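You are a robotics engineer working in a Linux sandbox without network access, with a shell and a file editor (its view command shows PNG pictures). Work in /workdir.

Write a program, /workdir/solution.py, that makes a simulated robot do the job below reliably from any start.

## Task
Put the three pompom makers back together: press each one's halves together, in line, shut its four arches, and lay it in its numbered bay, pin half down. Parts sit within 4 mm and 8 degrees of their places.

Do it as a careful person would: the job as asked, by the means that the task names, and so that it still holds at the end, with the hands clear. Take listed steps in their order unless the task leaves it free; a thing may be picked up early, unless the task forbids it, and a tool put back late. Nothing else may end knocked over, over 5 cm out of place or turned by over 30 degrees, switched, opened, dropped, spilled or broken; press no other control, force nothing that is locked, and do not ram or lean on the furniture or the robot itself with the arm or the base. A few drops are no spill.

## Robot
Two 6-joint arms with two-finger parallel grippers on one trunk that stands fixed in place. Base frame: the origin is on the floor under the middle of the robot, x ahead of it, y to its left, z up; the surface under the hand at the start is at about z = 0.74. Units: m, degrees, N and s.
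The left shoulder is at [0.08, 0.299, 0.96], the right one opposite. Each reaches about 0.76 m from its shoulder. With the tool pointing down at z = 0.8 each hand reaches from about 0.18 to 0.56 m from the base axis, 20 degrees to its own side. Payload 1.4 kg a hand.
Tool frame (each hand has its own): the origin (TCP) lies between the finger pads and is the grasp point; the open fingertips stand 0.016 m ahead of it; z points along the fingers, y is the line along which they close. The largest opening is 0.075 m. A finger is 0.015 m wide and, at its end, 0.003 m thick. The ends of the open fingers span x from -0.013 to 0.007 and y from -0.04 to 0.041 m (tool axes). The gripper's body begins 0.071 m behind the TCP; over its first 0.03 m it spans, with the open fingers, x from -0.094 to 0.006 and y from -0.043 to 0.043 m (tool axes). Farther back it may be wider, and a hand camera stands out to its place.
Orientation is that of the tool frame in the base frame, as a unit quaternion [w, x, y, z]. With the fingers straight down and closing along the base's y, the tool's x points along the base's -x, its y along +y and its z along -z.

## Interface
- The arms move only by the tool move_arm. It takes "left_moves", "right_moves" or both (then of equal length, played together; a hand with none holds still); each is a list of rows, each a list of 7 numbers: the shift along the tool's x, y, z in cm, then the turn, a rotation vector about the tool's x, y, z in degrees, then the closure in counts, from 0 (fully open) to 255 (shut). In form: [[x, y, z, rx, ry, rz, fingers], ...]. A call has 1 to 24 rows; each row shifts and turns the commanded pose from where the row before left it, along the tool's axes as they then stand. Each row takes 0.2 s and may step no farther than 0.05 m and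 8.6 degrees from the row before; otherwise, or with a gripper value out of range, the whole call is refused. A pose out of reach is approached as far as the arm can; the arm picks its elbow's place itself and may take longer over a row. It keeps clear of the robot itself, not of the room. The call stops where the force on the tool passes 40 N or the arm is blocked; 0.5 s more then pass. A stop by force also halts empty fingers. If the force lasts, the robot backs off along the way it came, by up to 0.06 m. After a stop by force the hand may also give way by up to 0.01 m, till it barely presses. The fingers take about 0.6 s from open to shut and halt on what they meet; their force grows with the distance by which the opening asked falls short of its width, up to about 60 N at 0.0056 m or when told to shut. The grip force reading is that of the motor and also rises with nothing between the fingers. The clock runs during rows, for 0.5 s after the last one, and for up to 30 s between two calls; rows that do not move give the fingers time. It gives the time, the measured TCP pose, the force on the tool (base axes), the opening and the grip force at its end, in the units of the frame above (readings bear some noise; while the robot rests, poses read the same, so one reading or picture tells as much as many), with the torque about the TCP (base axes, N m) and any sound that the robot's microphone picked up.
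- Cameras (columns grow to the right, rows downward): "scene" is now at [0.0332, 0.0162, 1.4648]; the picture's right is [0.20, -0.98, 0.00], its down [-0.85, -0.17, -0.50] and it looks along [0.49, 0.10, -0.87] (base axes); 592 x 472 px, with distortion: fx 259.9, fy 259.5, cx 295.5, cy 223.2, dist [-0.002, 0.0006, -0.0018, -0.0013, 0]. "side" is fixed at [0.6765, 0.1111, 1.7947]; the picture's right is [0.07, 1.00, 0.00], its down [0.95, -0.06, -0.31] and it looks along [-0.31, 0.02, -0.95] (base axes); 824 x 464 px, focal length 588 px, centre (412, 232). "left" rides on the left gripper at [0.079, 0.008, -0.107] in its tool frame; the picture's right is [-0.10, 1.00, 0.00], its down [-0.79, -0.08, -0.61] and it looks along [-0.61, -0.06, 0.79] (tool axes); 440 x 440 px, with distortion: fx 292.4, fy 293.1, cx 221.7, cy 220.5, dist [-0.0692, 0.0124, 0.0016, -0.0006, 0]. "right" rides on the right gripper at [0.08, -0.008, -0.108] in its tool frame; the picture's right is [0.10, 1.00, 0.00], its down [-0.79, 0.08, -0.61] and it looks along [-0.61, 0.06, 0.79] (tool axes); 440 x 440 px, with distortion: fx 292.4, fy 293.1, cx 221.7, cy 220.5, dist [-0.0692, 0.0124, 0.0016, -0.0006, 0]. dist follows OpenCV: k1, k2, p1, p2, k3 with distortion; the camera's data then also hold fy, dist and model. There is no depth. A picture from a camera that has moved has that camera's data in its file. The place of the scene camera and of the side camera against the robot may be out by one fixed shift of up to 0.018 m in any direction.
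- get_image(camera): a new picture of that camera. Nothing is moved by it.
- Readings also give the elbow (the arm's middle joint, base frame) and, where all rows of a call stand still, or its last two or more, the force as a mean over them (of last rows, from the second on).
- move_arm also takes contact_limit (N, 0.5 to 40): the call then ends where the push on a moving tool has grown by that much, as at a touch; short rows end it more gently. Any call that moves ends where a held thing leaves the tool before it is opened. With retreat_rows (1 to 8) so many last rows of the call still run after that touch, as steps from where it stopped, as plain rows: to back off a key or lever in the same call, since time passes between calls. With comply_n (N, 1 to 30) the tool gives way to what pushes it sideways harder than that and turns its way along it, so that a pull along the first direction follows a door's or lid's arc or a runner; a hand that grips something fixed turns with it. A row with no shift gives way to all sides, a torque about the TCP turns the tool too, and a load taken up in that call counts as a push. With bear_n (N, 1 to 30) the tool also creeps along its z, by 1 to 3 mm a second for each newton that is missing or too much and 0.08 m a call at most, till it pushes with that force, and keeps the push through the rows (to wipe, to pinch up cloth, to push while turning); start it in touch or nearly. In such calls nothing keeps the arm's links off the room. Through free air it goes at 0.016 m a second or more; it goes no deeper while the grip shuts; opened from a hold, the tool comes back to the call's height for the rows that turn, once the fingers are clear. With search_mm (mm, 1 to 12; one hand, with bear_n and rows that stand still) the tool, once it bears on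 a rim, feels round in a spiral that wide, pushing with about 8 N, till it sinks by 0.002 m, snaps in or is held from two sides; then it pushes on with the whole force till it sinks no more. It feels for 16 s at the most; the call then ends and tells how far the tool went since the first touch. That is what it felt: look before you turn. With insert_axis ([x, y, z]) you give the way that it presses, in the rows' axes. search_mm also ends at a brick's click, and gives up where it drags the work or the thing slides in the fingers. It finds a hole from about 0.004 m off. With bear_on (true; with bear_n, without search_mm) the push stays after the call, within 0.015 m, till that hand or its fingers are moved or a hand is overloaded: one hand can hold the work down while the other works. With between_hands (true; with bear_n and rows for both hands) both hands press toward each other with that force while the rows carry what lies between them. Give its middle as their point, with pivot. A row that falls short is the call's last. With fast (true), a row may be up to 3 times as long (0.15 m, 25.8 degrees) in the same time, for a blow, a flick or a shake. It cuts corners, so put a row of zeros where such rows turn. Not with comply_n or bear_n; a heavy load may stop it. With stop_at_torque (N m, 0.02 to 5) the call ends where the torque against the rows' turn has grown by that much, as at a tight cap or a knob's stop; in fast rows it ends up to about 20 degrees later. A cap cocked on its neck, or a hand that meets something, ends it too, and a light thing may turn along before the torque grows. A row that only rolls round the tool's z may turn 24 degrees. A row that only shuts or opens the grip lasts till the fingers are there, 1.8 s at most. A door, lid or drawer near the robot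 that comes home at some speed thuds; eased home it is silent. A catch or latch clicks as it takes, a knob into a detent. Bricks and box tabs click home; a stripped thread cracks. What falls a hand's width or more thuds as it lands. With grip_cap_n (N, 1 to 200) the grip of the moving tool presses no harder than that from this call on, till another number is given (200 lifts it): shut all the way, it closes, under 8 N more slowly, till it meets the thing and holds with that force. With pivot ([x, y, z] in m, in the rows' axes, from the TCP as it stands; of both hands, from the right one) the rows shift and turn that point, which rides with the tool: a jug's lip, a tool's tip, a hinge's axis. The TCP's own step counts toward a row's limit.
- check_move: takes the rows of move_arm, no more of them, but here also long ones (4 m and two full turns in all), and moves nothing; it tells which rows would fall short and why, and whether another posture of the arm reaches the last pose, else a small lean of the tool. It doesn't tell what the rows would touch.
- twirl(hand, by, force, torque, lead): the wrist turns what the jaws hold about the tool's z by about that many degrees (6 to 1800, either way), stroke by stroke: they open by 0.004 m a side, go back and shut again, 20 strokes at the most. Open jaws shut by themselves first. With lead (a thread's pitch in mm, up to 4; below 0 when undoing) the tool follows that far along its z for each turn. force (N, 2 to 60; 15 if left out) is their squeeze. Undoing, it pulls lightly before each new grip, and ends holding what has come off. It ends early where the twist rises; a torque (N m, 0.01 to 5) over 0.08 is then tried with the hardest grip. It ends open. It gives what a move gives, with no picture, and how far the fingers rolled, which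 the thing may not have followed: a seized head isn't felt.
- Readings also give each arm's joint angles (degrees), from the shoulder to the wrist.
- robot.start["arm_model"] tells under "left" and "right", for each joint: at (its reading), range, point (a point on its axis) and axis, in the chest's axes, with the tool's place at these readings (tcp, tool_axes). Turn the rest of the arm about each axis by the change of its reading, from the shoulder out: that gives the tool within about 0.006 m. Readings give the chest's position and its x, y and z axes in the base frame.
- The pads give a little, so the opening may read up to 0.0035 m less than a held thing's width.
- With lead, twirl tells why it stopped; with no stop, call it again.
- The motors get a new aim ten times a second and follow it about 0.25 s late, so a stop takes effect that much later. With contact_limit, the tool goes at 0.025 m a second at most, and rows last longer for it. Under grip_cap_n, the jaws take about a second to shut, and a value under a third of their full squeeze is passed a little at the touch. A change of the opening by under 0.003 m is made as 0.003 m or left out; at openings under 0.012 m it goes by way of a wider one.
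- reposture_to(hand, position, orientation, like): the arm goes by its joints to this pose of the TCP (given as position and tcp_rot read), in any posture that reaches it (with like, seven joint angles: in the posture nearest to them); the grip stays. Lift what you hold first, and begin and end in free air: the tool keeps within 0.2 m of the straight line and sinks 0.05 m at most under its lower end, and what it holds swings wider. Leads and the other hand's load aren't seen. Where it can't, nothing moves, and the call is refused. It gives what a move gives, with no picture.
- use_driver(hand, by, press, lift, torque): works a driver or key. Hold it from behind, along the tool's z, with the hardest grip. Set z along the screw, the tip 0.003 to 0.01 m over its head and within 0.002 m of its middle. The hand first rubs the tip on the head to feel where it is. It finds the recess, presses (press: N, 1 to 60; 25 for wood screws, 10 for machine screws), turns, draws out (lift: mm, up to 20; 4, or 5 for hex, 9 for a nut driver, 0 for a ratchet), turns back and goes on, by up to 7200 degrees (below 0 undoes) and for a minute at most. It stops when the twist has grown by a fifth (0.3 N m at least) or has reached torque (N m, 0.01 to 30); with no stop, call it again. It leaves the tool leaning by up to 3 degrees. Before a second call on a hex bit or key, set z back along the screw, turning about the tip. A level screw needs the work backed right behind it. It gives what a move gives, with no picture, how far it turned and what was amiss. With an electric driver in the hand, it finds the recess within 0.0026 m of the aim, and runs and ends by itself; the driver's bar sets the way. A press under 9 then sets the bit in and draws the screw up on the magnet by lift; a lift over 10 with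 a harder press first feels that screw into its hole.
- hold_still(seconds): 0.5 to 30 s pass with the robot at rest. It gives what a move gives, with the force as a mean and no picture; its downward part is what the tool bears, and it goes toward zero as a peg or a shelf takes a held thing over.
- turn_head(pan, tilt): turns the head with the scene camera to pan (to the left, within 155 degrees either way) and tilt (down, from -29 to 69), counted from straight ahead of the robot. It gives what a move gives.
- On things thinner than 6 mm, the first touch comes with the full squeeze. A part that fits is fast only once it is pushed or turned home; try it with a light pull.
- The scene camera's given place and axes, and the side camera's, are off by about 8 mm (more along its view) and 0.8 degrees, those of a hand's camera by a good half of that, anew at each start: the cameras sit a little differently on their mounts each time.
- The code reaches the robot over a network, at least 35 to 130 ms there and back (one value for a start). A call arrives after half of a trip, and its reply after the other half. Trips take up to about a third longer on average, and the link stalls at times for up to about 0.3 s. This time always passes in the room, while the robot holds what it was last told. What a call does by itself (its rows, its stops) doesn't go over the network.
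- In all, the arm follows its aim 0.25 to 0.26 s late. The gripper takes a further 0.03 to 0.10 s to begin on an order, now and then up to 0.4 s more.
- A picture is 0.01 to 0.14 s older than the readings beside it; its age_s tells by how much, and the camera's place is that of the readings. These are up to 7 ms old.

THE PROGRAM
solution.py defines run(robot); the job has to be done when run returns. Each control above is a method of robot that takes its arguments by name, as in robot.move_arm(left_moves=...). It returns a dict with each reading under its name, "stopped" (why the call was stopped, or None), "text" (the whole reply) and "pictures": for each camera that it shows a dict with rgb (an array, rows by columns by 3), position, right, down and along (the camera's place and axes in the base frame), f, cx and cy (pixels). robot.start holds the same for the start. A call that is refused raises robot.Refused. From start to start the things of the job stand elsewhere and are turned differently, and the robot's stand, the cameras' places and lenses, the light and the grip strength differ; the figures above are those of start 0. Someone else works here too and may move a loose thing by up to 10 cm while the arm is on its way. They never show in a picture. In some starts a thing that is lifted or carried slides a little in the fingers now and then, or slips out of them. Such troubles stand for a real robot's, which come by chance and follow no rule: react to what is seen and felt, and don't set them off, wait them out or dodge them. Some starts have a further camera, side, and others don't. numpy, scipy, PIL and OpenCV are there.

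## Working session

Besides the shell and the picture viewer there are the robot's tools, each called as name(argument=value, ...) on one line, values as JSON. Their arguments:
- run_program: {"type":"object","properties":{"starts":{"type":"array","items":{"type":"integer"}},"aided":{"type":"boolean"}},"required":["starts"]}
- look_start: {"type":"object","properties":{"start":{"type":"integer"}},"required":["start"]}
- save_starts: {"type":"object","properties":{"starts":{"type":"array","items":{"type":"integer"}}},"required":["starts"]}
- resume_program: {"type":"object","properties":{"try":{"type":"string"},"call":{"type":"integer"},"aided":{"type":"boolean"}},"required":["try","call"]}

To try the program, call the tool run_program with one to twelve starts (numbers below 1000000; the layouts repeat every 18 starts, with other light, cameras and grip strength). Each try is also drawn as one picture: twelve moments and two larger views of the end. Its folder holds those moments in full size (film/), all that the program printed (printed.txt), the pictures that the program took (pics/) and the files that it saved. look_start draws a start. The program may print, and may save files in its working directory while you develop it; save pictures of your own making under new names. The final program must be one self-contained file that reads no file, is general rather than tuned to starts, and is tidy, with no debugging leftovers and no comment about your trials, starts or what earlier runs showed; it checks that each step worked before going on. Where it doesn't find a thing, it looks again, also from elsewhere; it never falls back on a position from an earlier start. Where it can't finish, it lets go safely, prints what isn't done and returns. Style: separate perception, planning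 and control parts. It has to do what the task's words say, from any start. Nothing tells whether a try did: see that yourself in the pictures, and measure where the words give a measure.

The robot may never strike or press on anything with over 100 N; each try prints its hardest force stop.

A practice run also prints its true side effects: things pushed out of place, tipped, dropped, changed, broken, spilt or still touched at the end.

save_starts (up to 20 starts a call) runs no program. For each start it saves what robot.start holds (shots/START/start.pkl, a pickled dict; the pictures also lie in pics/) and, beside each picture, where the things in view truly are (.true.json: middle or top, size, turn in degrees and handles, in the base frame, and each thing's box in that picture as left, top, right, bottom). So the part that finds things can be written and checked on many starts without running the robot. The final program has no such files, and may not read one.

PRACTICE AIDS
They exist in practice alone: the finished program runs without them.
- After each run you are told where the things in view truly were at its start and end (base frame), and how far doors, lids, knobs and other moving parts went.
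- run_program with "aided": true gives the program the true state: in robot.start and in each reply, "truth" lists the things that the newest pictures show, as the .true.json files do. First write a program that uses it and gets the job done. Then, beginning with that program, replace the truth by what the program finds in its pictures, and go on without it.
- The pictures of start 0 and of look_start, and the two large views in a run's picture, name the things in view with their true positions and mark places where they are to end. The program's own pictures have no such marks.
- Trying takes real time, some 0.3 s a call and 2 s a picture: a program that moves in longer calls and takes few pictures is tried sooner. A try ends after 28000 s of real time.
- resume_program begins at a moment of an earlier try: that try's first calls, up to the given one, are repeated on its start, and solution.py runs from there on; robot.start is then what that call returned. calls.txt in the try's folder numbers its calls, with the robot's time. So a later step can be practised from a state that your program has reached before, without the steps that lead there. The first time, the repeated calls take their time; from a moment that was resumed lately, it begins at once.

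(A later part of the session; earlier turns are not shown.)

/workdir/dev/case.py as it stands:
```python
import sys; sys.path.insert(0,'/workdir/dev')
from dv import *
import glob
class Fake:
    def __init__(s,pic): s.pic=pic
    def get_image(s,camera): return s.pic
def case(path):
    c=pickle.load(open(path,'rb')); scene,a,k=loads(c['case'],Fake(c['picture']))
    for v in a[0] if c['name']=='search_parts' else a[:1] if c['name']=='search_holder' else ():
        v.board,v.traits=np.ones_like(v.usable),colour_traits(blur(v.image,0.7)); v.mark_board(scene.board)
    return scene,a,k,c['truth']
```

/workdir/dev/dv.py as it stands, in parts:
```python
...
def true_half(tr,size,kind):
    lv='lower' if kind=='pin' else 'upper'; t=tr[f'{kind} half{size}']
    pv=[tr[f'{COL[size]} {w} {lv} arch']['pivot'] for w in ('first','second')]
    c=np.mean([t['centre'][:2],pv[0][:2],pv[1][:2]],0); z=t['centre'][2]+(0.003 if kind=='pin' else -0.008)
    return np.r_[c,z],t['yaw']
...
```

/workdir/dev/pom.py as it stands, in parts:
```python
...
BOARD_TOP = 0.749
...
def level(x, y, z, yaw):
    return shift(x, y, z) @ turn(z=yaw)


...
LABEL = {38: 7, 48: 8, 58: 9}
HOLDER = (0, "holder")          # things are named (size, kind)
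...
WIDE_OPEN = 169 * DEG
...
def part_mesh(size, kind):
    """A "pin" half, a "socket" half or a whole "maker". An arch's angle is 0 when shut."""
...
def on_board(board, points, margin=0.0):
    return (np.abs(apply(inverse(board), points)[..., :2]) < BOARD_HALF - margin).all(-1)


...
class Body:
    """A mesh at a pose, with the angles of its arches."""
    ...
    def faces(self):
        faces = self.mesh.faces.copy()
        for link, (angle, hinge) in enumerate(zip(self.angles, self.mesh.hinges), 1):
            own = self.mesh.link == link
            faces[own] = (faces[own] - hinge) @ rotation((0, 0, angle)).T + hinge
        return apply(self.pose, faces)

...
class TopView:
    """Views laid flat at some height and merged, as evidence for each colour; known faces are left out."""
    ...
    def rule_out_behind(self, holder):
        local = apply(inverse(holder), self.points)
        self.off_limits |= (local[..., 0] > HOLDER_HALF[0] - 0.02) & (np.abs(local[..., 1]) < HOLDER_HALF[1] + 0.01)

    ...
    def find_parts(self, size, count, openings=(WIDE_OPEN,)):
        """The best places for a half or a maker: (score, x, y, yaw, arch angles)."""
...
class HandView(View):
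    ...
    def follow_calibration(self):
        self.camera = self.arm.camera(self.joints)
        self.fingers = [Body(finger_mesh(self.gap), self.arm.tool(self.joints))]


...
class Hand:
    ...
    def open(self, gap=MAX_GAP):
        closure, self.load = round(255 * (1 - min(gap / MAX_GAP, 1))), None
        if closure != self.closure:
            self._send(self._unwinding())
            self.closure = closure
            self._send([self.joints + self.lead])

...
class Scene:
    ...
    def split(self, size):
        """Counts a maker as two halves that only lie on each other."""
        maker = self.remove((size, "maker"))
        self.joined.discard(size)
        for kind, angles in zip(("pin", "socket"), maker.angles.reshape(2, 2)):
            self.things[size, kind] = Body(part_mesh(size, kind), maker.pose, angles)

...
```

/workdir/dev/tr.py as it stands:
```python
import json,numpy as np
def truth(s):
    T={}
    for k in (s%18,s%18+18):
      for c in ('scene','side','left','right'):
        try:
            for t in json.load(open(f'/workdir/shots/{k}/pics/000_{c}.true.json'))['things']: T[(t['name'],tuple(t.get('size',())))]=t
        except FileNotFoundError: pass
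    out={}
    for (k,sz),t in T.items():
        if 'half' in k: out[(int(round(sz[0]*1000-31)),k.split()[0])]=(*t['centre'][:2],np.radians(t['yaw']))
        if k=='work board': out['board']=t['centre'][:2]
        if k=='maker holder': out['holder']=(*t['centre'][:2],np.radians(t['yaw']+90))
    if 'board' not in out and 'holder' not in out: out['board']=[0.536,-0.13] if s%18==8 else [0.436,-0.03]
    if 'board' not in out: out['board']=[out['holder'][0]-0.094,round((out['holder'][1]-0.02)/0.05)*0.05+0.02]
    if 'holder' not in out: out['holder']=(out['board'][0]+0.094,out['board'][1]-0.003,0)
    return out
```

View /workdir/tmp/v3.png

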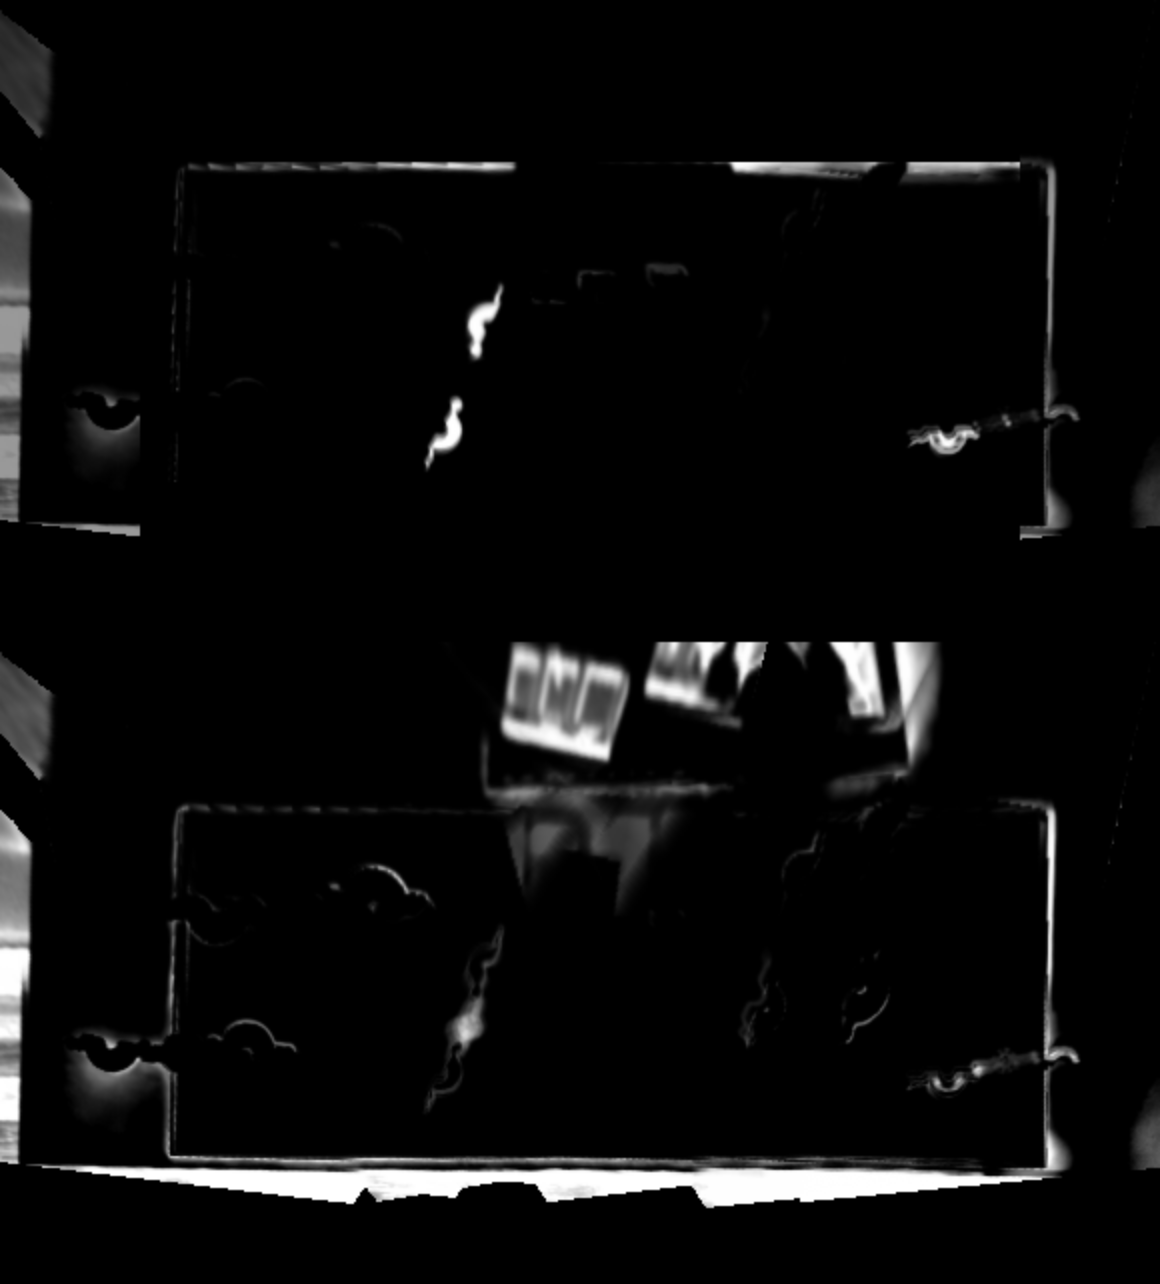

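```bash
cd /workdir; ls runs/*/c*_search_parts.pkl | wc -l; grep -l search_parts dev/*.py; nproc; for f in $(grep -l "search_parts" dev/t*.py | tail -2); do echo "--- $f"; cat $f; done; sed -n 25,60p dev/dv.py
```

```text
465
dev/case.py
dev/e5.py
dev/e6.py
dev/e7.py
dev/e8.py
dev/full.py
dev/pom.py
dev/t12.py
dev/t13.py
dev/t14.py
dev/t16.py
dev/t19.py
dev/t2.py
dev/t20.py
dev/t23.py
dev/t26.py
dev/t29.py
dev/t7.py
dev/t8.py
2
--- dev/t7.py
"""Agreement of a maker guessed in filled and empty bays, in survey views."""
from case import *
import glob,collections
R=collections.defaultdict(list)
for d in sorted(glob.glob('/workdir/runs/'+sys.argv[1])):
    fs=sorted(glob.glob(d+'/c*search_parts.pkl'))
    for f in fs[1:4:2]:
        s,(views,),k,tr=case(f); holder=s.things[HOLDER]; known=holder.faces()[np.isin(holder.mesh.material,list(LABEL.values()))]
        for v in views: v.follow_calibration()
        top=TopView(views,s.board,0.026,known)
        for size in SIZES:
            name=(size,'maker'); there=name in s.things and HOLDER in company(s.things,name)
            try: c,_=true_half(tr,size,'pin'); truly=np.linalg.norm(c[:2]-bay_pose(holder.pose,size)[:2,3])<0.03
            except KeyError: truly=False
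            g=s.things[name] if there else Body(part_mesh(size,'maker'),bay_pose(holder.pose,size),np.zeros(4))
            still=[laden_holder(s.things,name)]; out=[]
            for view in top.best_views(g)[:2]:
                try: fit,=best_fits(view,[g],[freedom(g,slide=3*MM,rise=2*MM,tilt=0.03,spin=0.05,swing=0.02)],[NEAR_BY_SHADE,NEAR_BY_COLOUR],still,0.86)
                except Setback: continue
                out.append((round(float(fit.agreement),2),ColourEvidence(view,size,known).bears_out(fit.body)))
            if out: R[size,bool(truly)].append((max(out)[0],any(o[1] for o in out)))
for k in sorted(R): print(k,' '.join(f"{a:.2f}{'+' if b else '-'}" for a,b in sorted(R[k])))
--- dev/t8.py
"""Agreement of a maker guessed in filled and empty bays, in survey views."""
from case import *
import glob,collections
R=collections.defaultdict(list)
for d in sorted(glob.glob('/workdir/runs/'+sys.argv[1])):
    fs=sorted(glob.glob(d+'/c*search_parts.pkl'))
    for f in fs[1:4:2]:
        s,(views,),k,tr=case(f); holder=s.things[HOLDER]; known=holder.faces()[np.isin(holder.mesh.material,list(LABEL.values()))]
        for v in views: v.follow_calibration()
        top=TopView(views,s.board,0.026,known)
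        for size in SIZES:
            name=(size,'maker'); there=name in s.things and HOLDER in company(s.things,name)
            try: c,_=true_half(tr,size,'pin'); truly=np.linalg.norm(c[:2]-bay_pose(holder.pose,size)[:2,3])<0.03
            except KeyError: truly=False
            g=s.things[name] if there else Body(part_mesh(size,'maker'),bay_pose(holder.pose,size),np.zeros(4))
            still=[laden_holder(s.things,name)]; out=[]
            for view in top.best_views(g)[:2]:
                try: fit,=best_fits(view,[g],[freedom(g,slide=3*MM,rise=2*MM,tilt=0.03,spin=0.05,swing=0.02)],[NEAR_BY_SHADE,NEAR_BY_COLOUR],still,0.86)
                except Setback: continue
                w=view.silhouette(fit.body.faces()[fit.body.faces()[:,:,2].min(1)>BOARD_TOP+0.022])*view.usable*view.clear_of_fingers
                out.append(round(float(np.average(-redness_of(view.traits),weights=w+1e-6)),2))
            if out: R[size,bool(truly)].append((max(out),min(out)))
for k in sorted(R): print(k,' '.join(f"{b:.2f}..{a:.2f}" for a,b in sorted(R[k])))
            if rep.get('stopped'): print('  !! call',s.n,'stopped:',rep['stopped'])
            return rep
        return call
def fmt(p):
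    return f"({p[0,3]*1e3:.1f},{p[1,3]*1e3:.1f},{(p[2,3]-BOARD_TOP)*1e3:.1f} yaw {yaw_of(p)/DEG:.1f} tilt {min(tilt_of(p),np.pi-tilt_of(p))/DEG:.1f})"
def fd(d): return f"[{d[0]*1e3:.1f} {d[1]*1e3:.1f} {d[2]*1e3:.1f} | {d[3]/DEG:.1f} {d[4]/DEG:.1f} {d[5]/DEG:.1f}]"
def overlay(view,bodies,name):
    im=view.image.copy()*(0.6+0.4*view.usable[...,None]); im=cv2.resize(im,None,fx=2,fy=2,interpolation=cv2.INTER_CUBIC).clip(0,255)
    faces=np.concatenate([b.faces() for b in bodies]); lab=np.concatenate([b.mesh.link+10*i+1 for i,b in enumerate(bodies)])
    px,dep=view.project(faces); ok=dep.min(1)>0.02
    ids,_=rasterise((px[ok]+0.5)*2-0.5,dep[ok],im.shape[1],im.shape[0]); L=np.r_[lab[ok],0][ids]
    e=(L!=np.roll(L,1,0))|(L!=np.roll(L,1,1)); im[e]=0.4*im[e]+0.6*np.array((255,255,0))
    cv2.imwrite(name,np.uint8(im)[::-1,::-1,::-1])
MESHES={id(part_mesh(z,k)):(z,k) for z in SIZES for k in ('pin','socket','maker')}; MESHES[id(holder_mesh())]=HOLDER
def _img(a,scale): return np.float32(a)/scale
class _P(pickle.Pickler):
    def persistent_id(s,o): return 'robot' if isinstance(o,Rec) else MESHES.get(id(o))
    def reducer_override(s,o):
        if isinstance(o,np.ndarray) and o.dtype==np.float32 and o.size>100000: return _img,(np.uint8(o+0.5),1)
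        return NotImplemented
def dumps(o):
    import io; f=io.BytesIO(); _P(f).dump(o); return f.getvalue()
def loads(b,rec):
    import io
    class U(pickle.Unpickler):
        def persistent_load(s,i): return rec if i=='robot' else holder_mesh() if i==HOLDER else part_mesh(*i)
    return U(io.BytesIO(b)).load()
def load_state(path,rec):
    n,state=loads(open(path,'rb').read(),rec); rec.n=n
    return state
COL={38:'white',48:'teal',58:'blue'}
def true_half(tr,size,kind):
    lv='lower' if kind=='pin' else 'upper'; t=tr[f'{kind} half{size}']
    pv=[tr[f'{COL[size]} {w} {lv} arch']['pivot'] for w in ('first','second')]
    c=np.mean([t['centre'][:2],pv[0][:2],pv[1][:2]],0); z=t['centre'][2]+(0.003 if kind=='pin' else -0.008)
    return np.r_[c,z],t['yaw']
```

```bash
cd /workdir; for f in dev/t29.py dev/t26.py dev/t23.py; do echo "--- $f"; cat $f; done; ls -d runs/*/ | while read d; do n=$(ls $d/c*_search_parts.pkl 2>/dev/null | wc -l); [ $n -gt 0 ] && echo -n "$(basename $d):$n "; done
```

```text
--- dev/t29.py
"""search_parts from scratch; errors against the truth."""
import sys; sys.path.insert(0,'/workdir/dev')
from case import *
for path in sys.argv[1:]:
    scene,(views,),k,tr=case(path)
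    if HOLDER not in scene.things: continue
    for n in list(scene.things):
        if n!=HOLDER and n[1]!='maker': scene.remove(n)
    t0=time.process_time(); scene.search_parts(views); txt=''
    for size in SIZES:
        for kind in ('pin','socket'):
            try: t=true_half(tr,size,kind)[0]
            except KeyError: txt+='  ? '; continue
            b=scene.things.get((size,kind)) or scene.things.get((size,'maker'))
            txt+=' %3.0f'%(np.linalg.norm((b.pose[:3,3]-t)[:2])*1e3) if b else ' ---'
    print(path[5:22],txt,'%.0f s'%(time.process_time()-t0),flush=True)
--- dev/t26.py
import sys; sys.path.insert(0,'/workdir/dev')
from case import *
import pom
rows=[]
for path in sys.argv[1:]:
    scene,(views,),k,tr=case(path)
    for kind in ('pin','socket'):
        try: t=true_half(tr,38,kind)[0]; print(kind,t,apply(inverse(scene.board),t))
        except KeyError: print(kind,'not in truth')
    print({n:fmt(b.pose) for n,b in scene.things.items()})
    _s=pom.sight
    def sight(top,name,guess,*a,**k):
        s=_s(top,name,guess,*a,**k)
        if name[0]==38: print('  ',name,fmt(guess.pose),(guess.angles/DEG).round(),s and (round(s.fit.agreement,2),fmt(s.fit.body.pose)))
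        return s
    pom.sight=sight; scene.search_parts(views); pom.sight=_s
    rows.append(np.hstack([cv2.resize(np.uint8(v.image)[...,::-1],(240,240),interpolation=cv2.INTER_AREA) for v in views]))
cv2.imwrite('/workdir/tmp/v.jpg',np.vstack(rows),[1,90])
--- dev/t23.py
"""Features of true and false white sightings, searched from scratch."""
import sys; sys.path.insert(0,'/workdir/dev')
from case import *
import pom
k,m=int(sys.argv[1]),int(sys.argv[2]); out=[]
paths=sorted(glob.glob('/workdir/runs/041*/c*_search_parts.pkl'))
for d in sorted(glob.glob('/workdir/runs/03[3-8]*')):
    ps=sorted(glob.glob(d+'/c*_search_parts.pkl'))
    paths+=ps[:1]
    if 'start158' in d or 'start164' in d: paths+=ps[1:6]
t0=time.time()
for path in paths[k::m]:
    try: scene,(views,),_,tr=case(path)
    except Exception as e: print(path,e); continue
    if len(views)<4 or HOLDER not in scene.things: continue
    truth={}
    for kind in ('pin','socket'):
        try: truth[kind]=true_half(tr,38,kind)[0]
        except KeyError: pass
    _b=ColourEvidence.bears_out
    def bears(self,fit):
        ok=_b(self,fit)
        if fit.agreement>0.6 and fit.body.mesh in [part_mesh(38,kk) for kk in ('pin','socket','maker')]:
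            v=self.view; faces,arches=fit.body.faces(),fit.body.mesh.link>0
            hub0=v.silhouette(faces[~arches]); hub=hub0*self.weight; rest0=v.silhouette(faces[arches])*(1-hub0); rest=rest0*self.weight
            L=v.traits[...,2]; ARM=v.silhouette(faces[arches]); q=lambda w,p: float(np.percentile(L[w>0.5],p)) if (w>0.5).any() else np.nan
            kind=MESHES[id(fit.body.mesh)][1]; p=fit.body.pose[:3,3]
            out.append(dict(path=path[14:],kind=kind,a=fit.agreement,ok=ok,p=p,local=apply(inverse(scene.board),p),d={kk:np.linalg.norm((p-t)[:2]) for kk,t in truth.items()},
              grey=np.average(self.grey,weights=hub+1e-6),alike=np.average(self.alike,weights=rest+1e-6),hub=[q(hub*(1-ARM),x) for x in (10,25,50)],allb=bool(v.board[(hub+rest)>0].all()),rest=[q(rest,x) for x in (50,75,90)],
              red=np.average(redness_of(v.traits),weights=hub+1e-6),onb=np.average(v.board,weights=hub+1e-6),hubvis=hub.sum()/max(hub0.sum(),1),hubpx=hub.sum(),restpx=rest.sum(),angles=fit.body.angles,
              inview=float(((v.project(faces[:,0])[0]>0)&(v.project(faces[:,0])[0]<440)).all(1).mean())))
        return ok
    Mesh.__eq__=lambda a,b: a is b
    ColourEvidence.bears_out=bears
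    holder=scene.things[HOLDER]; known=holder.faces()[np.isin(holder.mesh.material,list(LABEL.values()))]
    taken=[b for n,b in scene.things.items() if n!=HOLDER and n[0]!=38]
    if not taken:
        for z in (58,48):
            top=TopView(views,scene.board,0.012,known); f=scene._search_size(top,z,taken); taken+=[s.fit.body for s in f.values()]
    known=np.concatenate([known,*(b.faces() for b in taken)])
    top=TopView(views,scene.board,0.012,known); top.rule_out_behind(holder.pose)
    list(recognise_parts(top,38,('maker','pin','socket'),ANY_OPENING,taken))
    ColourEvidence.bears_out=_b
    print(path,len(out),int(time.time()-t0),flush=True)
    pickle.dump(out,open(f'/workdir/tmp/t23_{k}.pkl','wb'))
021_start0:8 021_start12:8 022_start0:7 022_start12:13 023_start0:22 023_start101:6 023_start104:15 023_start3:21 025_start105:5 025_start110:6 025_start112:6 025_start113:5 025_start116:5 025_start120:4 026_start109:1 026_start114:5 026_start115:2 026_start117:2 026_start118:2 026_start121:4 026_start124:4 026_start125:1 026_start126:5 026_start129:1 026_start137:1 026_start140:2 027_start109:5 027_start115:7 027_start117:4 027_start118:4 027_start125:4 027_start140:23 029_start129:4 029_start134:4 029_start138:5 029_start140:5 029_start141:5 029_start143:2 030_start143:16 030_start146:6 030_start149:6 030_start152:5 030_start155:5 030_start160:4 032_start164:2 032_start182:2 032_start200:2 034_start162:4 034_start163:4 034_start164:6 034_start166:4 034_start168:4 034_start169:4 035_start107:4 035_start123:4 035_start128:5 035_start171:6 035_start172:4 035_start175:4 037_start111:4 037_start156:4 037_start157:4 037_start158:19 037_start159:5 037_start170:4 038_start119:4 038_start122:4 038_start127:4 038_start130:4 038_start131:4 038_start158:4 041_start108:4 041_start132:1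 041_start136:1 041_start139:1 041_start167:1 041_start174:4 042_start108:2 042_start167:1 042_start174:4 043_start1008:7 043_start1010:4 043_start142:4 043_start144:5 046_start1020:4 046_start1023:4 046_start1041:5 054_start1103:9 054_start1104:6 
```

```bash
cd /workdir; cat > dev/t31.py <<'E'
"""Rank of the true white halves among the candidates, with and without the floor taken out."""
import sys; sys.path.insert(0,'/workdir/dev')
from case import *
k,m=int(sys.argv[1]),int(sys.argv[2])
paths=[]
for d in sorted(glob.glob('/workdir/runs/03[2-8]*')+glob.glob('/workdir/runs/04*')+glob.glob('/workdir/runs/05*')):
    ps=sorted(glob.glob(d+'/c*_search_parts.pkl'))
    paths+=ps[:1]
    if any(s in d for s in ('start158','start164','start1104','start1008','start1010')): paths+=ps[1:4]
def strip(g): return (g-np.minimum.accumulate(g,1)-np.minimum.accumulate(g[:,::-1],1)[:,::-1]).clip(0)
for path in paths[k::m]:
    try: scene,(views,),_,tr=case(path)
    except Exception as e: print(path,e); continue
    if len(views)<4 or HOLDER not in scene.things or 38 in scene.joined: continue
    holder=scene.things[HOLDER]; known=[holder.faces()[np.isin(holder.mesh.material,list(LABEL.values()))]]
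    for v in views: v.follow_calibration()
    taken=[]
    for z in (58,48):
        if z in scene.joined: continue
        top=TopView(views,scene.board,0.012,np.concatenate(known)); top.rule_out_behind(holder.pose)
        for s,x,y,yaw,ang in top.find_parts(z,2):
            known.append(Body(part_mesh(z,'pin'),level(x,y,BOARD_TOP+0.016,yaw),ang).faces())
    top=TopView(views,scene.board,0.012,np.concatenate(known)); top.rule_out_behind(holder.pose)
    txt=''
    for variant in (0,1):
        if variant:
            old=top.colours['grey']; new=strip(old); top.colours['grey']=new
            within=on_board(scene.board,top.points,np.array([-np.inf,0]))
            top.colours['white']=top.colours['white']+(new-old)*~within*0.6
        c=top.find_parts(38,24,(0,WIDE_OPEN)); true=[]
        for kind in ('pin','socket'):
            try: t=true_half(tr,38,kind)[0]
            except KeyError: txt+='     ?   '; continue
            r=[i for i,p in enumerate(c) if np.hypot(p[1]-t[0],p[2]-t[1])<0.035]
            true+=r; txt+=f' {r[0]:3d} {c[r[0]][0]:.2f}' if r else '  -- ----'
        f=[p for i,p in enumerate(c) if i not in true][0]; txt+=f'  false {f[0]:.2f} ({f[1]:.2f},{f[2]:5.2f}) |'
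    print(path[14:32],txt,flush=True)
E
export OMP_NUM_THREADS=1 OPENBLAS_NUM_THREADS=1; (python dev/t31.py 0 2 > tmp/t31_0.txt 2>&1 &) ; timeout 550 python dev/t31.py 1 2 > tmp/t31_1.txt 2>&1; sleep 8; sort tmp/t31_?.txt
```

```text
032_start164/c019_    0 0.45   1 0.25  false 0.24 (0.35,-0.48) |   0 0.45   1 0.25  false 0.24 (0.35,-0.48) |
032_start164/c035_    0 0.49   3 0.23  false 0.24 (0.35,-0.48) |   0 0.49   3 0.23  false 0.24 (0.35,-0.48) |
032_start182/c018_    0 0.51   1 0.47  false 0.36 (0.17,-0.54) |   0 0.51   1 0.47  false 0.36 (0.17,-0.54) |
032_start200/c018_    1 0.57   0 0.58  false 0.25 (0.44, 0.13) |   1 0.57   0 0.58  false 0.25 (0.44, 0.13) |
034_start162/c019_    1 0.52   0 0.58  false 0.22 (0.35,-0.29) |   1 0.52   0 0.58  false 0.22 (0.35,-0.29) |
034_start163/c019_    0 0.56   1 0.53  false 0.39 (0.24,-0.62) |   0 0.56   1 0.53  false 0.39 (0.24,-0.62) |
034_start164/c019_    0 0.46   3 0.21  false 0.25 (0.35,-0.48) |   0 0.46   3 0.21  false 0.25 (0.35,-0.48) |
034_start164/c035_    0 0.48   2 0.22  false 0.25 (0.35,-0.48) |   0 0.48   2 0.22  false 0.25 (0.35,-0.48) |
034_start164/c051_    1 0.49   0 0.56  false 0.23 (0.43, 0.13) |   1 0.49   0 0.56  false 0.23 (0.43, 0.13) |
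034_start166/c019_    1 0.51   0 0.58  false 0.34 (0.25,-0.59) |   1 0.51   0 0.58  false 0.34 (0.25,-0.59) |
034_start168/c018_    0 0.51   1 0.46  false 0.33 (0.25, 0.36) |   0 0.51   1 0.46  false 0.33 (0.25, 0.36) |
034_start169/c019_    0 0.54   1 0.45  false 0.33 (0.24, 0.36) |   0 0.54   1 0.45  false 0.33 (0.24, 0.36) |
035_start107/c022_    0 0.60   1 0.53  false 0.28 (0.71,-0.02) |   0 0.60   1 0.53  false 0.28 (0.71,-0.02) |
035_start123/c022_    0 0.63   1 0.52  false 0.23 (0.47,-0.04) |   0 0.63   1 0.52  false 0.23 (0.47,-0.04) |
035_start128/c024_    0 0.52   1 0.49  false 0.23 (0.44, 0.13) |   0 0.52   1 0.49  false 0.23 (0.44, 0.13) |
035_start171/c024_    1 0.52   0 0.57  false 0.37 (0.24, 0.46) |   1 0.52   0 0.57  false 0.21 (0.47,-0.38) |
035_start172/c023_    1 0.49   0 0.49  false 0.40 (0.55,-0.47) |   1 0.49   0 0.49  false 0.40 (0.55,-0.47) |
035_start175/c022_    0 0.59   1 0.50  false 0.29 (0.34,-0.52) |   0 0.59   1 0.50  false 0.25 (0.34,-0.52) |
037_start111/c024_    0 0.53   1 0.46  false 0.31 (0.73, 0.63) |   0 0.53   1 0.46  false 0.25 (0.42, 0.02) |
037_start156/c023_    0 0.51   1 0.48  false 0.35 (0.33,-0.52) |   0 0.51   1 0.48  false 0.30 (0.43,-0.43) |
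037_start157/c022_    0 0.56   1 0.50  false 0.31 (0.66, 0.04) |   0 0.56   1 0.50  false 0.31 (0.66, 0.04) |
037_start158/c023_    0 0.57   1 0.52  false 0.30 (0.71,-0.17) |   0 0.57   1 0.52  false 0.30 (0.71,-0.17) |
037_start159/c023_    0 0.57   1 0.53  false 0.29 (0.47,-0.04) |   0 0.57   1 0.53  false 0.29 (0.47,-0.04) |
037_start170/c023_    1 0.49   0 0.54  false 0.26 (0.76, 0.44) |   1 0.49   0 0.54  false 0.25 (0.64, 0.27) |
038_start119/c022_    1 0.50   0 0.52  false 0.28 (0.65,-0.33) |   1 0.50   0 0.52  false 0.28 (0.65,-0.33) |
038_start122/c023_    0 0.61   1 0.54  false 0.25 (0.54,-0.47) |   0 0.61   1 0.54  false 0.25 (0.54,-0.47) |
038_start127/c023_    0 0.54   1 0.52  false 0.21 (0.31,-0.11) |   0 0.54   1 0.52  false 0.21 (0.31,-0.11) |
038_start130/c023_    1 0.53   0 0.57  false 0.28 (0.39, 0.11) |   1 0.53   0 0.57  false 0.28 (0.39, 0.11) |
038_start131/c025_    0 0.60   1 0.60  false 0.24 (0.38,-0.34) |   0 0.60   1 0.60  false 0.24 (0.38,-0.34) |
038_start158/c023_    0 0.57   1 0.51  false 0.28 (0.70,-0.18) |   0 0.57   1 0.51  false 0.28 (0.70,-0.18) |
041_start108/c088_    1 0.41   0 0.41  false 0.31 (0.24,-0.48) |   0 0.40   1 0.30  false 0.28 (0.46,-0.39) |
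041_start132/c089_    0 0.31   2 0.23  false 0.23 (0.28,-0.50) |   0 0.31   2 0.23  false 0.23 (0.28,-0.50) |
041_start136/c086_    1 0.43   0 0.50  false 0.33 (0.32, 0.46) |   0 0.43   1 0.42  false 0.32 (0.32, 0.46) |
041_start139/c089_    0 0.59   1 0.51  false 0.30 (0.35,-0.52) |   0 0.59   1 0.51  false 0.30 (0.35,-0.52) |
041_start167/c088_    7 0.26   0 0.47  false 0.44 (0.33, 0.50) |   7 0.26   0 0.47  false 0.44 (0.33, 0.50) |
041_start174/c091_    1 0.35   0 0.43  false 0.30 (0.62,-0.45) |   1 0.35   0 0.43  false 0.30 (0.62,-0.45) |
042_start108/c089_    0 0.40   1 0.39  false 0.30 (0.24,-0.48) |   0 0.40   1 0.32  false 0.27 (0.46,-0.39) |
042_start167/c088_    7 0.26   0 0.45  false 0.44 (0.33, 0.50) |   7 0.26   0 0.45  false 0.44 (0.33, 0.50) |
042_start174/c089_    1 0.35   0 0.44  false 0.31 (0.62,-0.45) |   1 0.35   0 0.44  false 0.31 (0.53,-0.46) |
043_start1008/c023    1 0.53   0 0.54  false 0.24 (0.35,-0.29) |   1 0.53   0 0.54  false 0.24 (0.35,-0.29) |
043_start1010/c023    1 0.54   0 0.55  false 0.24 (0.44, 0.13) |   1 0.54   0 0.55  false 0.24 (0.44, 0.13) |
043_start142/c023_    0 0.56   1 0.54  false 0.24 (0.41, 0.08) |   0 0.56   1 0.54  false 0.24 (0.41, 0.08) |
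043_start144/c024_    1 0.54   0 0.59  false 0.26 (0.35,-0.29) |   1 0.54   0 0.59  false 0.26 (0.35,-0.29) |
046_start1020/c022    0 0.56   1 0.51  false 0.28 (0.42,-0.44) |   0 0.56   1 0.51  false 0.28 (0.42,-0.44) |
046_start1023/c022    0 0.57   1 0.53  false 0.25 (0.47,-0.44) |   0 0.57   1 0.53  false 0.25 (0.47,-0.44) |
046_start1041/c023    0 0.59   1 0.53  false 0.27 (0.47,-0.04) |   0 0.59   1 0.53  false 0.27 (0.47,-0.04) |
054_start1103/c024    1 0.49   0 0.52  false 0.24 (0.54, 0.14) |   1 0.49   0 0.52  false 0.24 (0.54, 0.14) |
054_start1104/c043    0 0.56  12 0.21  false 0.38 (0.32, 0.52) |   0 0.56   3 0.21  false 0.23 (0.62, 0.03) |
```

```bash
cd /workdir; cat > tmp/m2.py <<'E'
import sys; sys.path.insert(0,'/workdir/dev')
from case import *
def strip(g,seen):
    h=np.where(seen,g,1)
    return (g-np.minimum.accumulate(h,1)-np.minimum.accumulate(h[:,::-1],1)[:,::-1]).clip(0)
ims=[]
for pat in sys.argv[1:]:
    path=sorted(glob.glob(f'/workdir/runs/{pat}/c*_search_parts.pkl'))[0]
    scene,(views,),_,tr=case(path)
    for v in views: v.follow_calibration()
    top=TopView(views,scene.board,0.012); g=top.colours['grey']; seen=sum(top.sharpness.values())>0
    im=np.dstack([g+0.3*~seen,strip(g,seen),strip(g,seen|True)])
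    ims.append(np.uint8(im.clip(0,1)*255)[::-1,::-1])
ims=[cv2.resize(i,(580,320)) for i in ims]
cv2.imwrite('tmp/v3.png',np.vstack([np.hstack(ims[i:i+3]) for i in range(0,len(ims),3)]))
E
python tmp/m2.py 032_start182 034_start163 034_start168 035_start172 041_start167 041_start136 041_start108 054_start1104 035_start175
```

```text
(no output)
```

View /workdir/tmp/v3.png

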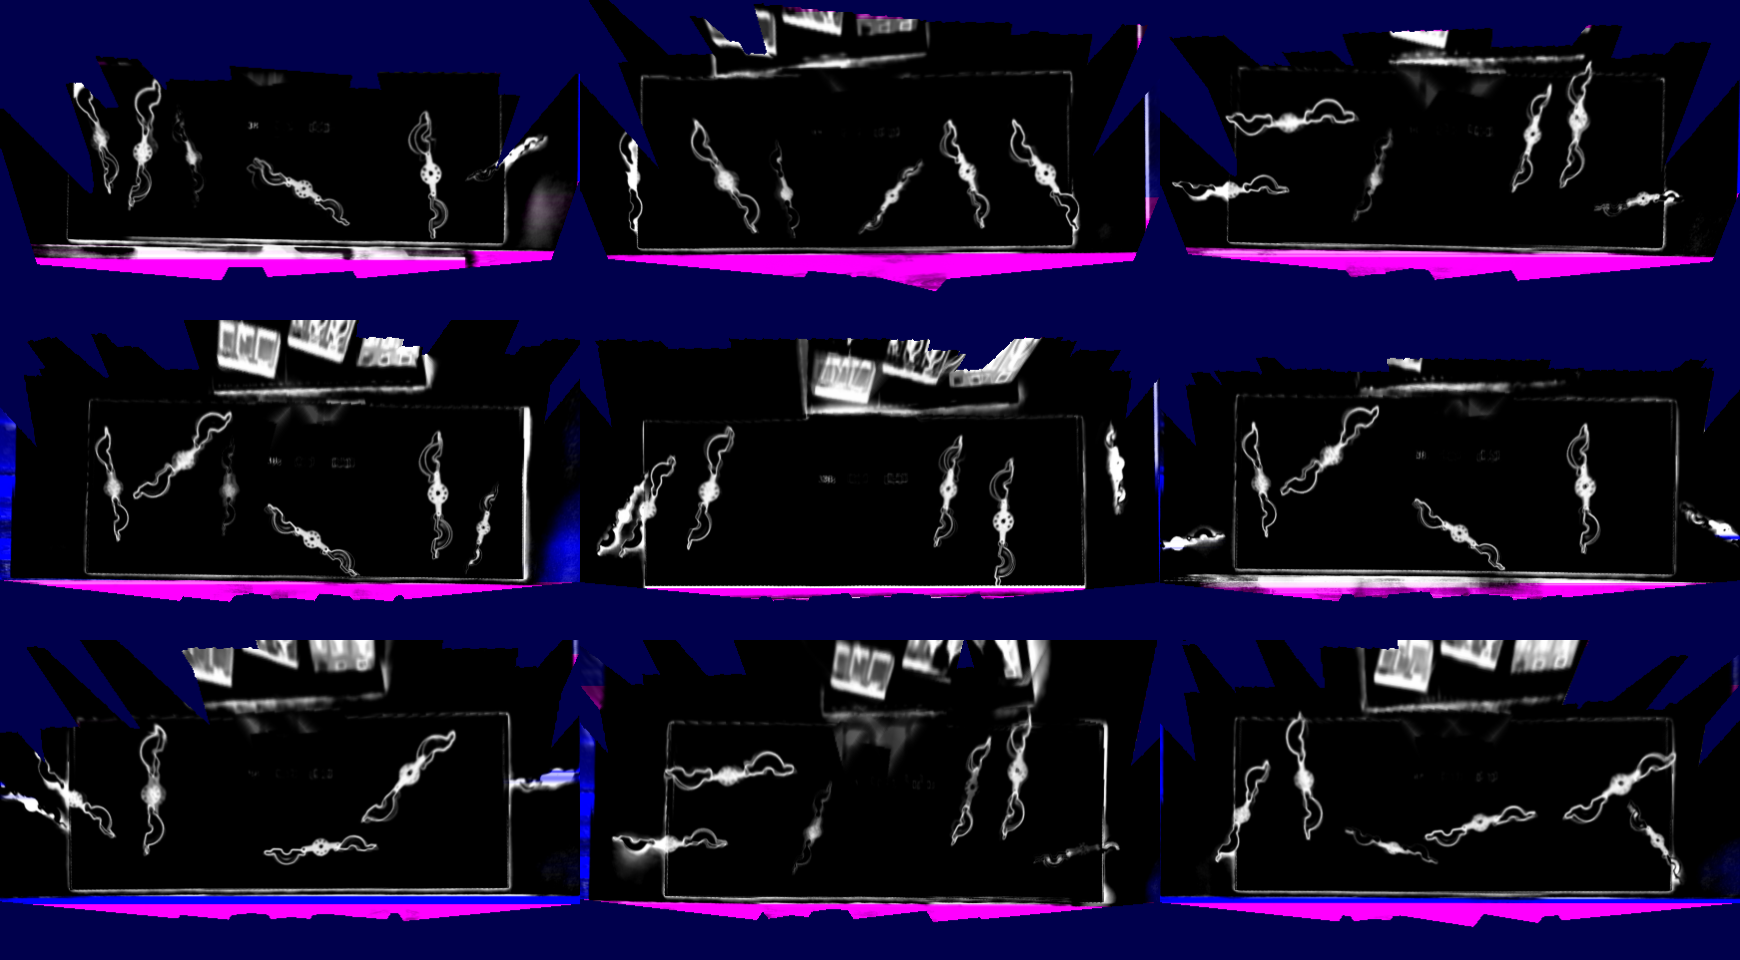

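```bash
cd /workdir; cat > dev/t32.py <<'E'
"""Lean chosen for each first sweep in the logs, and the angles that came of it."""
import sys,re; sys.path.insert(0,'/workdir/dev')
from case import *
rows=[]
for d in sorted(glob.glob('/workdir/runs/03[4-8]*')+glob.glob('/workdir/runs/04*')+glob.glob('/workdir/runs/05*')):
    try: t=open(d+'/calls_full.txt').read(); L=open(d+'/log.txt').read().split('\n')
    except OSError: continue
    bl={int(m.group(1)):b for b in re.split(r'(?m)^(?=#\d+ )',t) if (m:=re.match(r'#(\d+) ',b))}
    for i,l in enumerate(L):
        if ' bear l 10' in l and i+1<len(L) and 'locate' in L[i+1] and ' m' in L[i+1] and 'FAILED' not in L[i+1]:
            n=int(l.split()[0][1:]); nx=L[i+1]
            m=re.search(r'm(\d\d).*-> \(([-\d.]+),([-\d.]+),[-\d.]+ yaw ([-\d.]+) tilt [\d.]+\) \[([^\]]*)\]',nx)
            q=eval(re.search(r'right_tcp_rot: (\[.*\])',bl[n+2]).group(1)); R=Rotation.from_quat(q[1:]+q[:1]).as_matrix()
            pitch=np.degrees(np.arcsin(-R[2,0]))
            a=[float(x) for x in m.group(5).split()]
            rows.append((int(m.group(1)),round(pitch),m.group(2),m.group(3),m.group(4),a[0],a[2],d[14:]))
for r in sorted(rows): print(*r)
E
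python dev/t32.py | awk '{k=$1" "int(($2+100+3)/6)*6-100; n[k]++; s[k]=s[k]" "int($6)"/"int($7)} END{for(k in n) print k, "n="n[k], s[k]}' | sort -k1,1n -k2,2n; python dev/t32.py | awk '$2<-6 || $2>6' | head -60
```

```text
38 -10 n=4  18/0 18/0 23/24 18/16
38 -4 n=11  9/5 13/14 7/3 8/9 7/0 7/4 13/14 12/9 7/0 14/9 5/0
38 2 n=22  9/0 12/15 7/0 3/14 9/10 13/9 11/9 9/6 11/9 11/15 7/0 14/15 11/14 7/8 11/9 15/16 14/16 13/7 7/3 8/6 13/10 10/8
38 14 n=8  -1/0 -1/0 -1/-1 -1/-5 -1/0 -1/0 -1/0 -1/0
38 20 n=2  -1/0 -1/-1
48 -10 n=3  16/17 18/19 16/17
48 -4 n=9  3/0 3/0 -1/0 4/0 4/-1 3/0 -1/0 5/0 -1/0
48 2 n=14  -1/0 -1/0 -1/0 5/0 4/0 3/0 3/0 -1/0 2/-1 -1/-1 -1/0 3/0 3/0 4/0
48 8 n=1  0/0
48 14 n=7  -1/0 -1/0 -1/-1 -1/-1 0/0 -1/0 -1/0
48 20 n=1  -1/0
48 26 n=1  0/0
58 -4 n=9  5/0 4/0 3/0 -1/0 5/0 4/0 4/0 5/0 3/0
58 2 n=15  4/0 4/0 4/0 5/0 4/0 5/0 2/0 3/0 4/0 3/0 2/0 3/-1 2/0 3/0 3/0
58 8 n=3  -1/0 -1/0 -1/0
58 14 n=5  -1/0 -1/0 -1/-1 -1/0 -1/0
58 20 n=1  0/0
38 -13 297.0 38.5 -81.9 18.0 -0.0 054_start1103
38 -13 299.1 37.3 -83.5 18.0 0.0 054_start1103
38 -13 302.9 39.0 -84.5 23.0 24.0 038_start131
38 -13 303.2 39.5 -82.7 18.0 16.0 038_start131
38 11 366.5 51.5 -68.5 -1.0 -0.0 043_start1008
38 12 365.5 -62.4 -56.4 -1.0 -0.0 034_start163
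38 13 431.1 -28.4 -70.2 -1.0 -1.0 038_start122
38 13 439.5 -41.5 -54.4 -1.0 -5.0 035_start107
38 14 357.0 -33.3 -66.5 -1.0 0.0 035_start171
38 14 440.5 -28.2 -54.9 -1.0 -0.0 038_start158
38 15 419.1 -24.3 -60.1 -1.0 0.0 037_start156
38 16 450.8 -74.5 -55.2 -1.0 -0.0 037_start170
38 17 431.1 -51.8 -64.8 -1.0 -0.0 046_start1041
38 17 431.7 -38.7 -66.2 -1.0 -1.0 035_start123
48 -13 297.3 92.8 -79.4 16.0 17.0 054_start1103
48 -13 303.1 92.0 -83.0 18.0 19.0 038_start131
48 -12 298.0 90.6 -82.1 16.0 17.0 054_start1103
48 10 374.9 62.8 -85.3 -0.0 -0.0 043_start144
48 13 398.9 49.6 -54.1 -1.0 0.0 035_start175
48 14 405.7 46.3 -55.0 -1.0 0.0 037_start157
48 14 444.4 -4.1 -69.6 -1.0 -1.0 038_start122
48 14 448.5 -41.9 -67.6 -1.0 -1.0 035_start107
48 14 450.0 43.2 -69.4 -0.0 -0.0 038_start158
48 15 443.8 -80.0 -69.4 -1.0 -0.0 037_start158
48 15 459.0 -25.0 -69.3 -1.0 -0.0 037_start170
48 17 340.7 104.7 -71.9 -1.0 -0.0 034_start164
48 23 446.3 19.5 -55.8 0.0 -0.0 037_start111
58 9 356.4 5.0 -72.1 -1.0 0.0 054_start1104
58 9 359.3 12.8 -70.8 -1.0 0.0 034_start168
58 10 443.2 -55.9 -70.4 -1.0 0.0 037_start111
58 13 456.5 -42.2 -69.9 -1.0 -0.0 035_start107
58 14 422.3 -58.7 -55.5 -1.0 -0.0 046_start1020
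58 14 437.1 -6.3 -68.8 -1.0 -1.0 038_start122
58 14 446.2 -81.9 -69.6 -1.0 -0.0 038_start158
58 16 449.8 50.1 -68.7 -1.0 0.0 037_start170
58 17 435.6 -77.1 -55.1 -0.0 -0.0 046_start1041
```

```bash
cd /workdir; cat dev/ed.py; cat dev/dry.py | head -120; ls shots | wc -l
```

```text
def sub(path, old, new, n=1):
    path='/workdir/src/'+path
    s=open(path).read(); assert s.count(old)==n,(path,old,s.count(old)); open(path,'w').write(s.replace(old,new))
"""Kinematic dry run of the planner on true or random layouts."""
import sys; sys.path.insert(0,'/workdir/dev')
from dv import *
from tr import truth
class Rb: pass
def layout(s,rng):
    T=truth(s); board=level(*T['board'],BOARD_TOP,0)
    things={HOLDER:Body(holder_mesh(),level(*T['holder'][:2],BOARD_TOP,T['holder'][2]))}
    for k,v in T.items():
        if isinstance(k,tuple): things[k]=Body(part_mesh(*k),level(v[0],v[1],BOARD_TOP+REST[k[1]],v[2]),[WIDE_OPEN]*2)
    if s>=18:
        for k in list(things):
            for _ in range(50):
                b=things[k]; r=0.1 if k!=HOLDER else 0.05*(rng.random()<0.4)
                c=b.at(shift(*rng.uniform(-r,r,2)*0.7)@b.pose@turn(z=rng.uniform(-1,1)*(1.0 if k!=HOLDER else r*3)))
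                g=Ground(board,{n:t for n,t in things.items() if n!=k})
                if min(g.rooms(apply(c.pose,footprint(c))).values())>0.008 and on_board(board,c.pose[:3,3],0.01 if k!=HOLDER else 0.07): things[k]=c; break
    return board,things
def dry(s):
    rng=np.random.default_rng(s); rb=Rb(); rb.start=pickle.load(open(f'/workdir/shots/{s%36}/start.pkl','rb'))
    hands=[Hand(rb,x) for x in SIDES]; board,things=layout(s,rng); out=[]; t0=time.time()
    P=lambda: Planner(hands,board,things,lambda n: np.zeros(n))
    def bring(name,goal,base=None):
        for _ in range(3):
            t=P().route(name,goal,base); pitch=np.degrees(np.arccos(-t.grip[2,2]))*np.sign(-t.grip[2,0])
            el=min(t.hand.arm.reach(p@t.grip)[2] for p in (things[name].pose,t.path[-1]))/DEG; out.append(f"{name[1][0]}{t.hand.side[0].upper()}{pitch:.0f}:{t.cost:.1f}"+(f"e{el:.0f}" if el<50 else "")+('' if t.final else '>')); things[name]=things[name].at(t.path[-1])
            if t.final: return
        raise Setback('loop')
    try:
        for h in hands:
            for o in (0.11,0.33):
                if not np.isfinite(strain(h.arm,survey_pose(h,board,o,lambda n: np.zeros(n))[None])[0]): out.append('SURVEY!')
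        todo=list(SIZES)
        while todo:
            p=P(); B={z:p.bench(z) for z in todo}; size=min(todo,key=lambda z:B[z].cost); b=B[size]; todo.remove(size)
            if not np.isfinite(b.cost): raise Setback('no bench')
            out.append(f"| {size}@({b.place[0,3]:.2f},{b.place[1,3]:.2f},{yaw_of(b.place)/DEG:.0f}){b.cost:.1f}")
            for n in b.blockers: out.append(f'[{n[0]}'); bring(n,P().aside(n,apply(b.place,sweep_zone(size)))); out[-1]+=']'
            if distance(things[size,'pin'].pose,b.place)>0.002: bring((size,'pin'),b.place)
            bring((size,'socket'),b.place,(size,'pin')); del things[size,'pin'],things[size,'socket']
            things[size,'maker']=Body(part_mesh(size,'maker'),b.place,[0]*4); P().leans_at(size,b.place); t=P().pinch((size,"maker")); out.append(f"PIN{t.hand.side[0]}{np.degrees(np.arccos(-t.grip[2,2])):.0f},{(heading_of(t.grip)/DEG+90)%180-90:.0f}:{t.cost:.1f}")
            bring((size,'maker'),bay_pose(things[HOLDER].pose,size),HOLDER)
    except Setback as e: out.append(f'FAIL {e}')
    print(s,f'{time.time()-t0:.0f}s',' '.join(out),flush=True)
if __name__=='__main__':
    for s in range(*map(int,sys.argv[1:])): dry(s)
56
```

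```bash
cd /workdir; export OMP_NUM_THREADS=1 OPENBLAS_NUM_THREADS=1
sed -i 's/P().leans_at(size,b.place); /L=P().leans_at(size,b.place); out.append("lean"+"\/".join(f"{np.degrees(np.arcsin(-L[k][2,0])):.0f}" for k in L)); /' dev/dry.py
(python dev/dry.py 0 9 > tmp/dry_old_a.txt 2>&1 &); python dev/dry.py 9 18 > tmp/dry_old_b.txt 2>&1; sleep 5; cat tmp/dry_old_?.txt | sed -E 's/ (PIN|[psm][LR])[^ ]*//g'
```

```text
0 6s | 38@(0.36,0.07,-70)3.3 [48 lean0/0 | 48@(0.34,0.05,-70)2.0 lean-12/0 | 58@(0.35,0.10,-70)2.2 lean-12/0
1 8s | 38@(0.36,-0.00,-70)1.8 lean0/0 | 48@(0.35,-0.03,-70)2.1 lean-12/0 | 58@(0.35,-0.00,-70)2.2 lean-12/0
2 9s | 38@(0.34,0.10,-70)3.7 [58 lean-12/0 | 48@(0.32,0.10,-70)3.8 lean-12/0 | 58@(0.34,0.15,-70)3.8 lean-12/0
3 19s | 38@(0.42,0.05,-55)3.2 lean0/15 | 48@(0.41,0.05,-55)2.7 lean0/15 | 58@(0.42,-0.03,-55)2.1 lean0/15
4 8s | 38@(0.36,-0.08,-70)3.4 [48 lean0/0 | 48@(0.35,-0.06,-70)2.1 lean-12/0 | 58@(0.35,-0.00,-70)2.2 lean-12/0
5 7s | 38@(0.31,-0.01,-85)3.3 lean-12/-12 | 48@(0.31,0.07,-85)3.5 lean-12/-12 | 58@(0.30,0.02,-85)6.5 lean-12/-12
6 9s | 38@(0.36,-0.00,-70)1.7 lean0/0 | 48@(0.37,0.10,-70)2.0 lean0/0 | 58@(0.35,-0.00,-70)2.5 lean-12/0
7 8s | 38@(0.36,-0.00,-70)1.7 lean0/0 | 48@(0.35,-0.00,-70)2.1 lean-12/0 | 58@(0.35,-0.00,-70)2.2 lean-12/0
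8 20s | 48@(0.40,-0.13,-70)3.3 lean0/0 | 38@(0.44,-0.08,-70)3.2 lean0/0 | 58@(0.42,-0.08,-70)3.3 lean0/0
9 7s | 48@(0.36,-0.11,-70)2.2 lean0/0 | 38@(0.36,-0.00,-70)1.8 lean0/0 | 58@(0.35,-0.00,-70)2.2 lean-12/0
10 7s | 38@(0.39,-0.15,-70)3.0 lean0/0 | 48@(0.36,-0.15,-85)3.4 lean0/0 | 58@(0.35,-0.00,-70)2.2 lean-12/0
11 8s | 38@(0.39,-0.03,-55)2.5 lean0/0 | 48@(0.39,-0.08,-55)1.6 lean0/0 | 58@(0.39,0.02,-70)1.7 lean0/0
12 18s | 38@(0.44,-0.06,-70)1.9 lean0/0 | 48@(0.42,-0.03,-70)2.0 lean0/0 | 58@(0.42,-0.08,-70)3.4 lean0/0
13 10s | 38@(0.37,0.10,-70)2.1 lean0/0 | 48@(0.40,0.04,-55)1.9 lean0/15 | 58@(0.39,-0.00,-70)1.8 lean0/0
14 18s | 38@(0.42,-0.01,-70)2.1 lean0/0 | 48@(0.42,-0.03,-70)3.3 lean0/0 | 58@(0.42,-0.08,-70)3.4 lean0/0
15 17s | 48@(0.40,-0.08,-70)3.0 lean0/0 | 38@(0.44,-0.06,-70)3.2 lean0/0 | 58@(0.42,-0.08,-70)2.4 lean0/0
16 7s | 38@(0.35,0.10,-85)2.8 lean0/0 | 48@(0.37,-0.05,-70)3.3 [48 lean0/0 | 58@(0.36,-0.05,-55)2.1 lean-12/0
17 17s | 38@(0.44,-0.05,-70)3.5 [48 lean0/0 | 48@(0.42,-0.03,-70)1.9 lean0/0 | 58@(0.42,-0.08,-70)2.2 lean0/0
```

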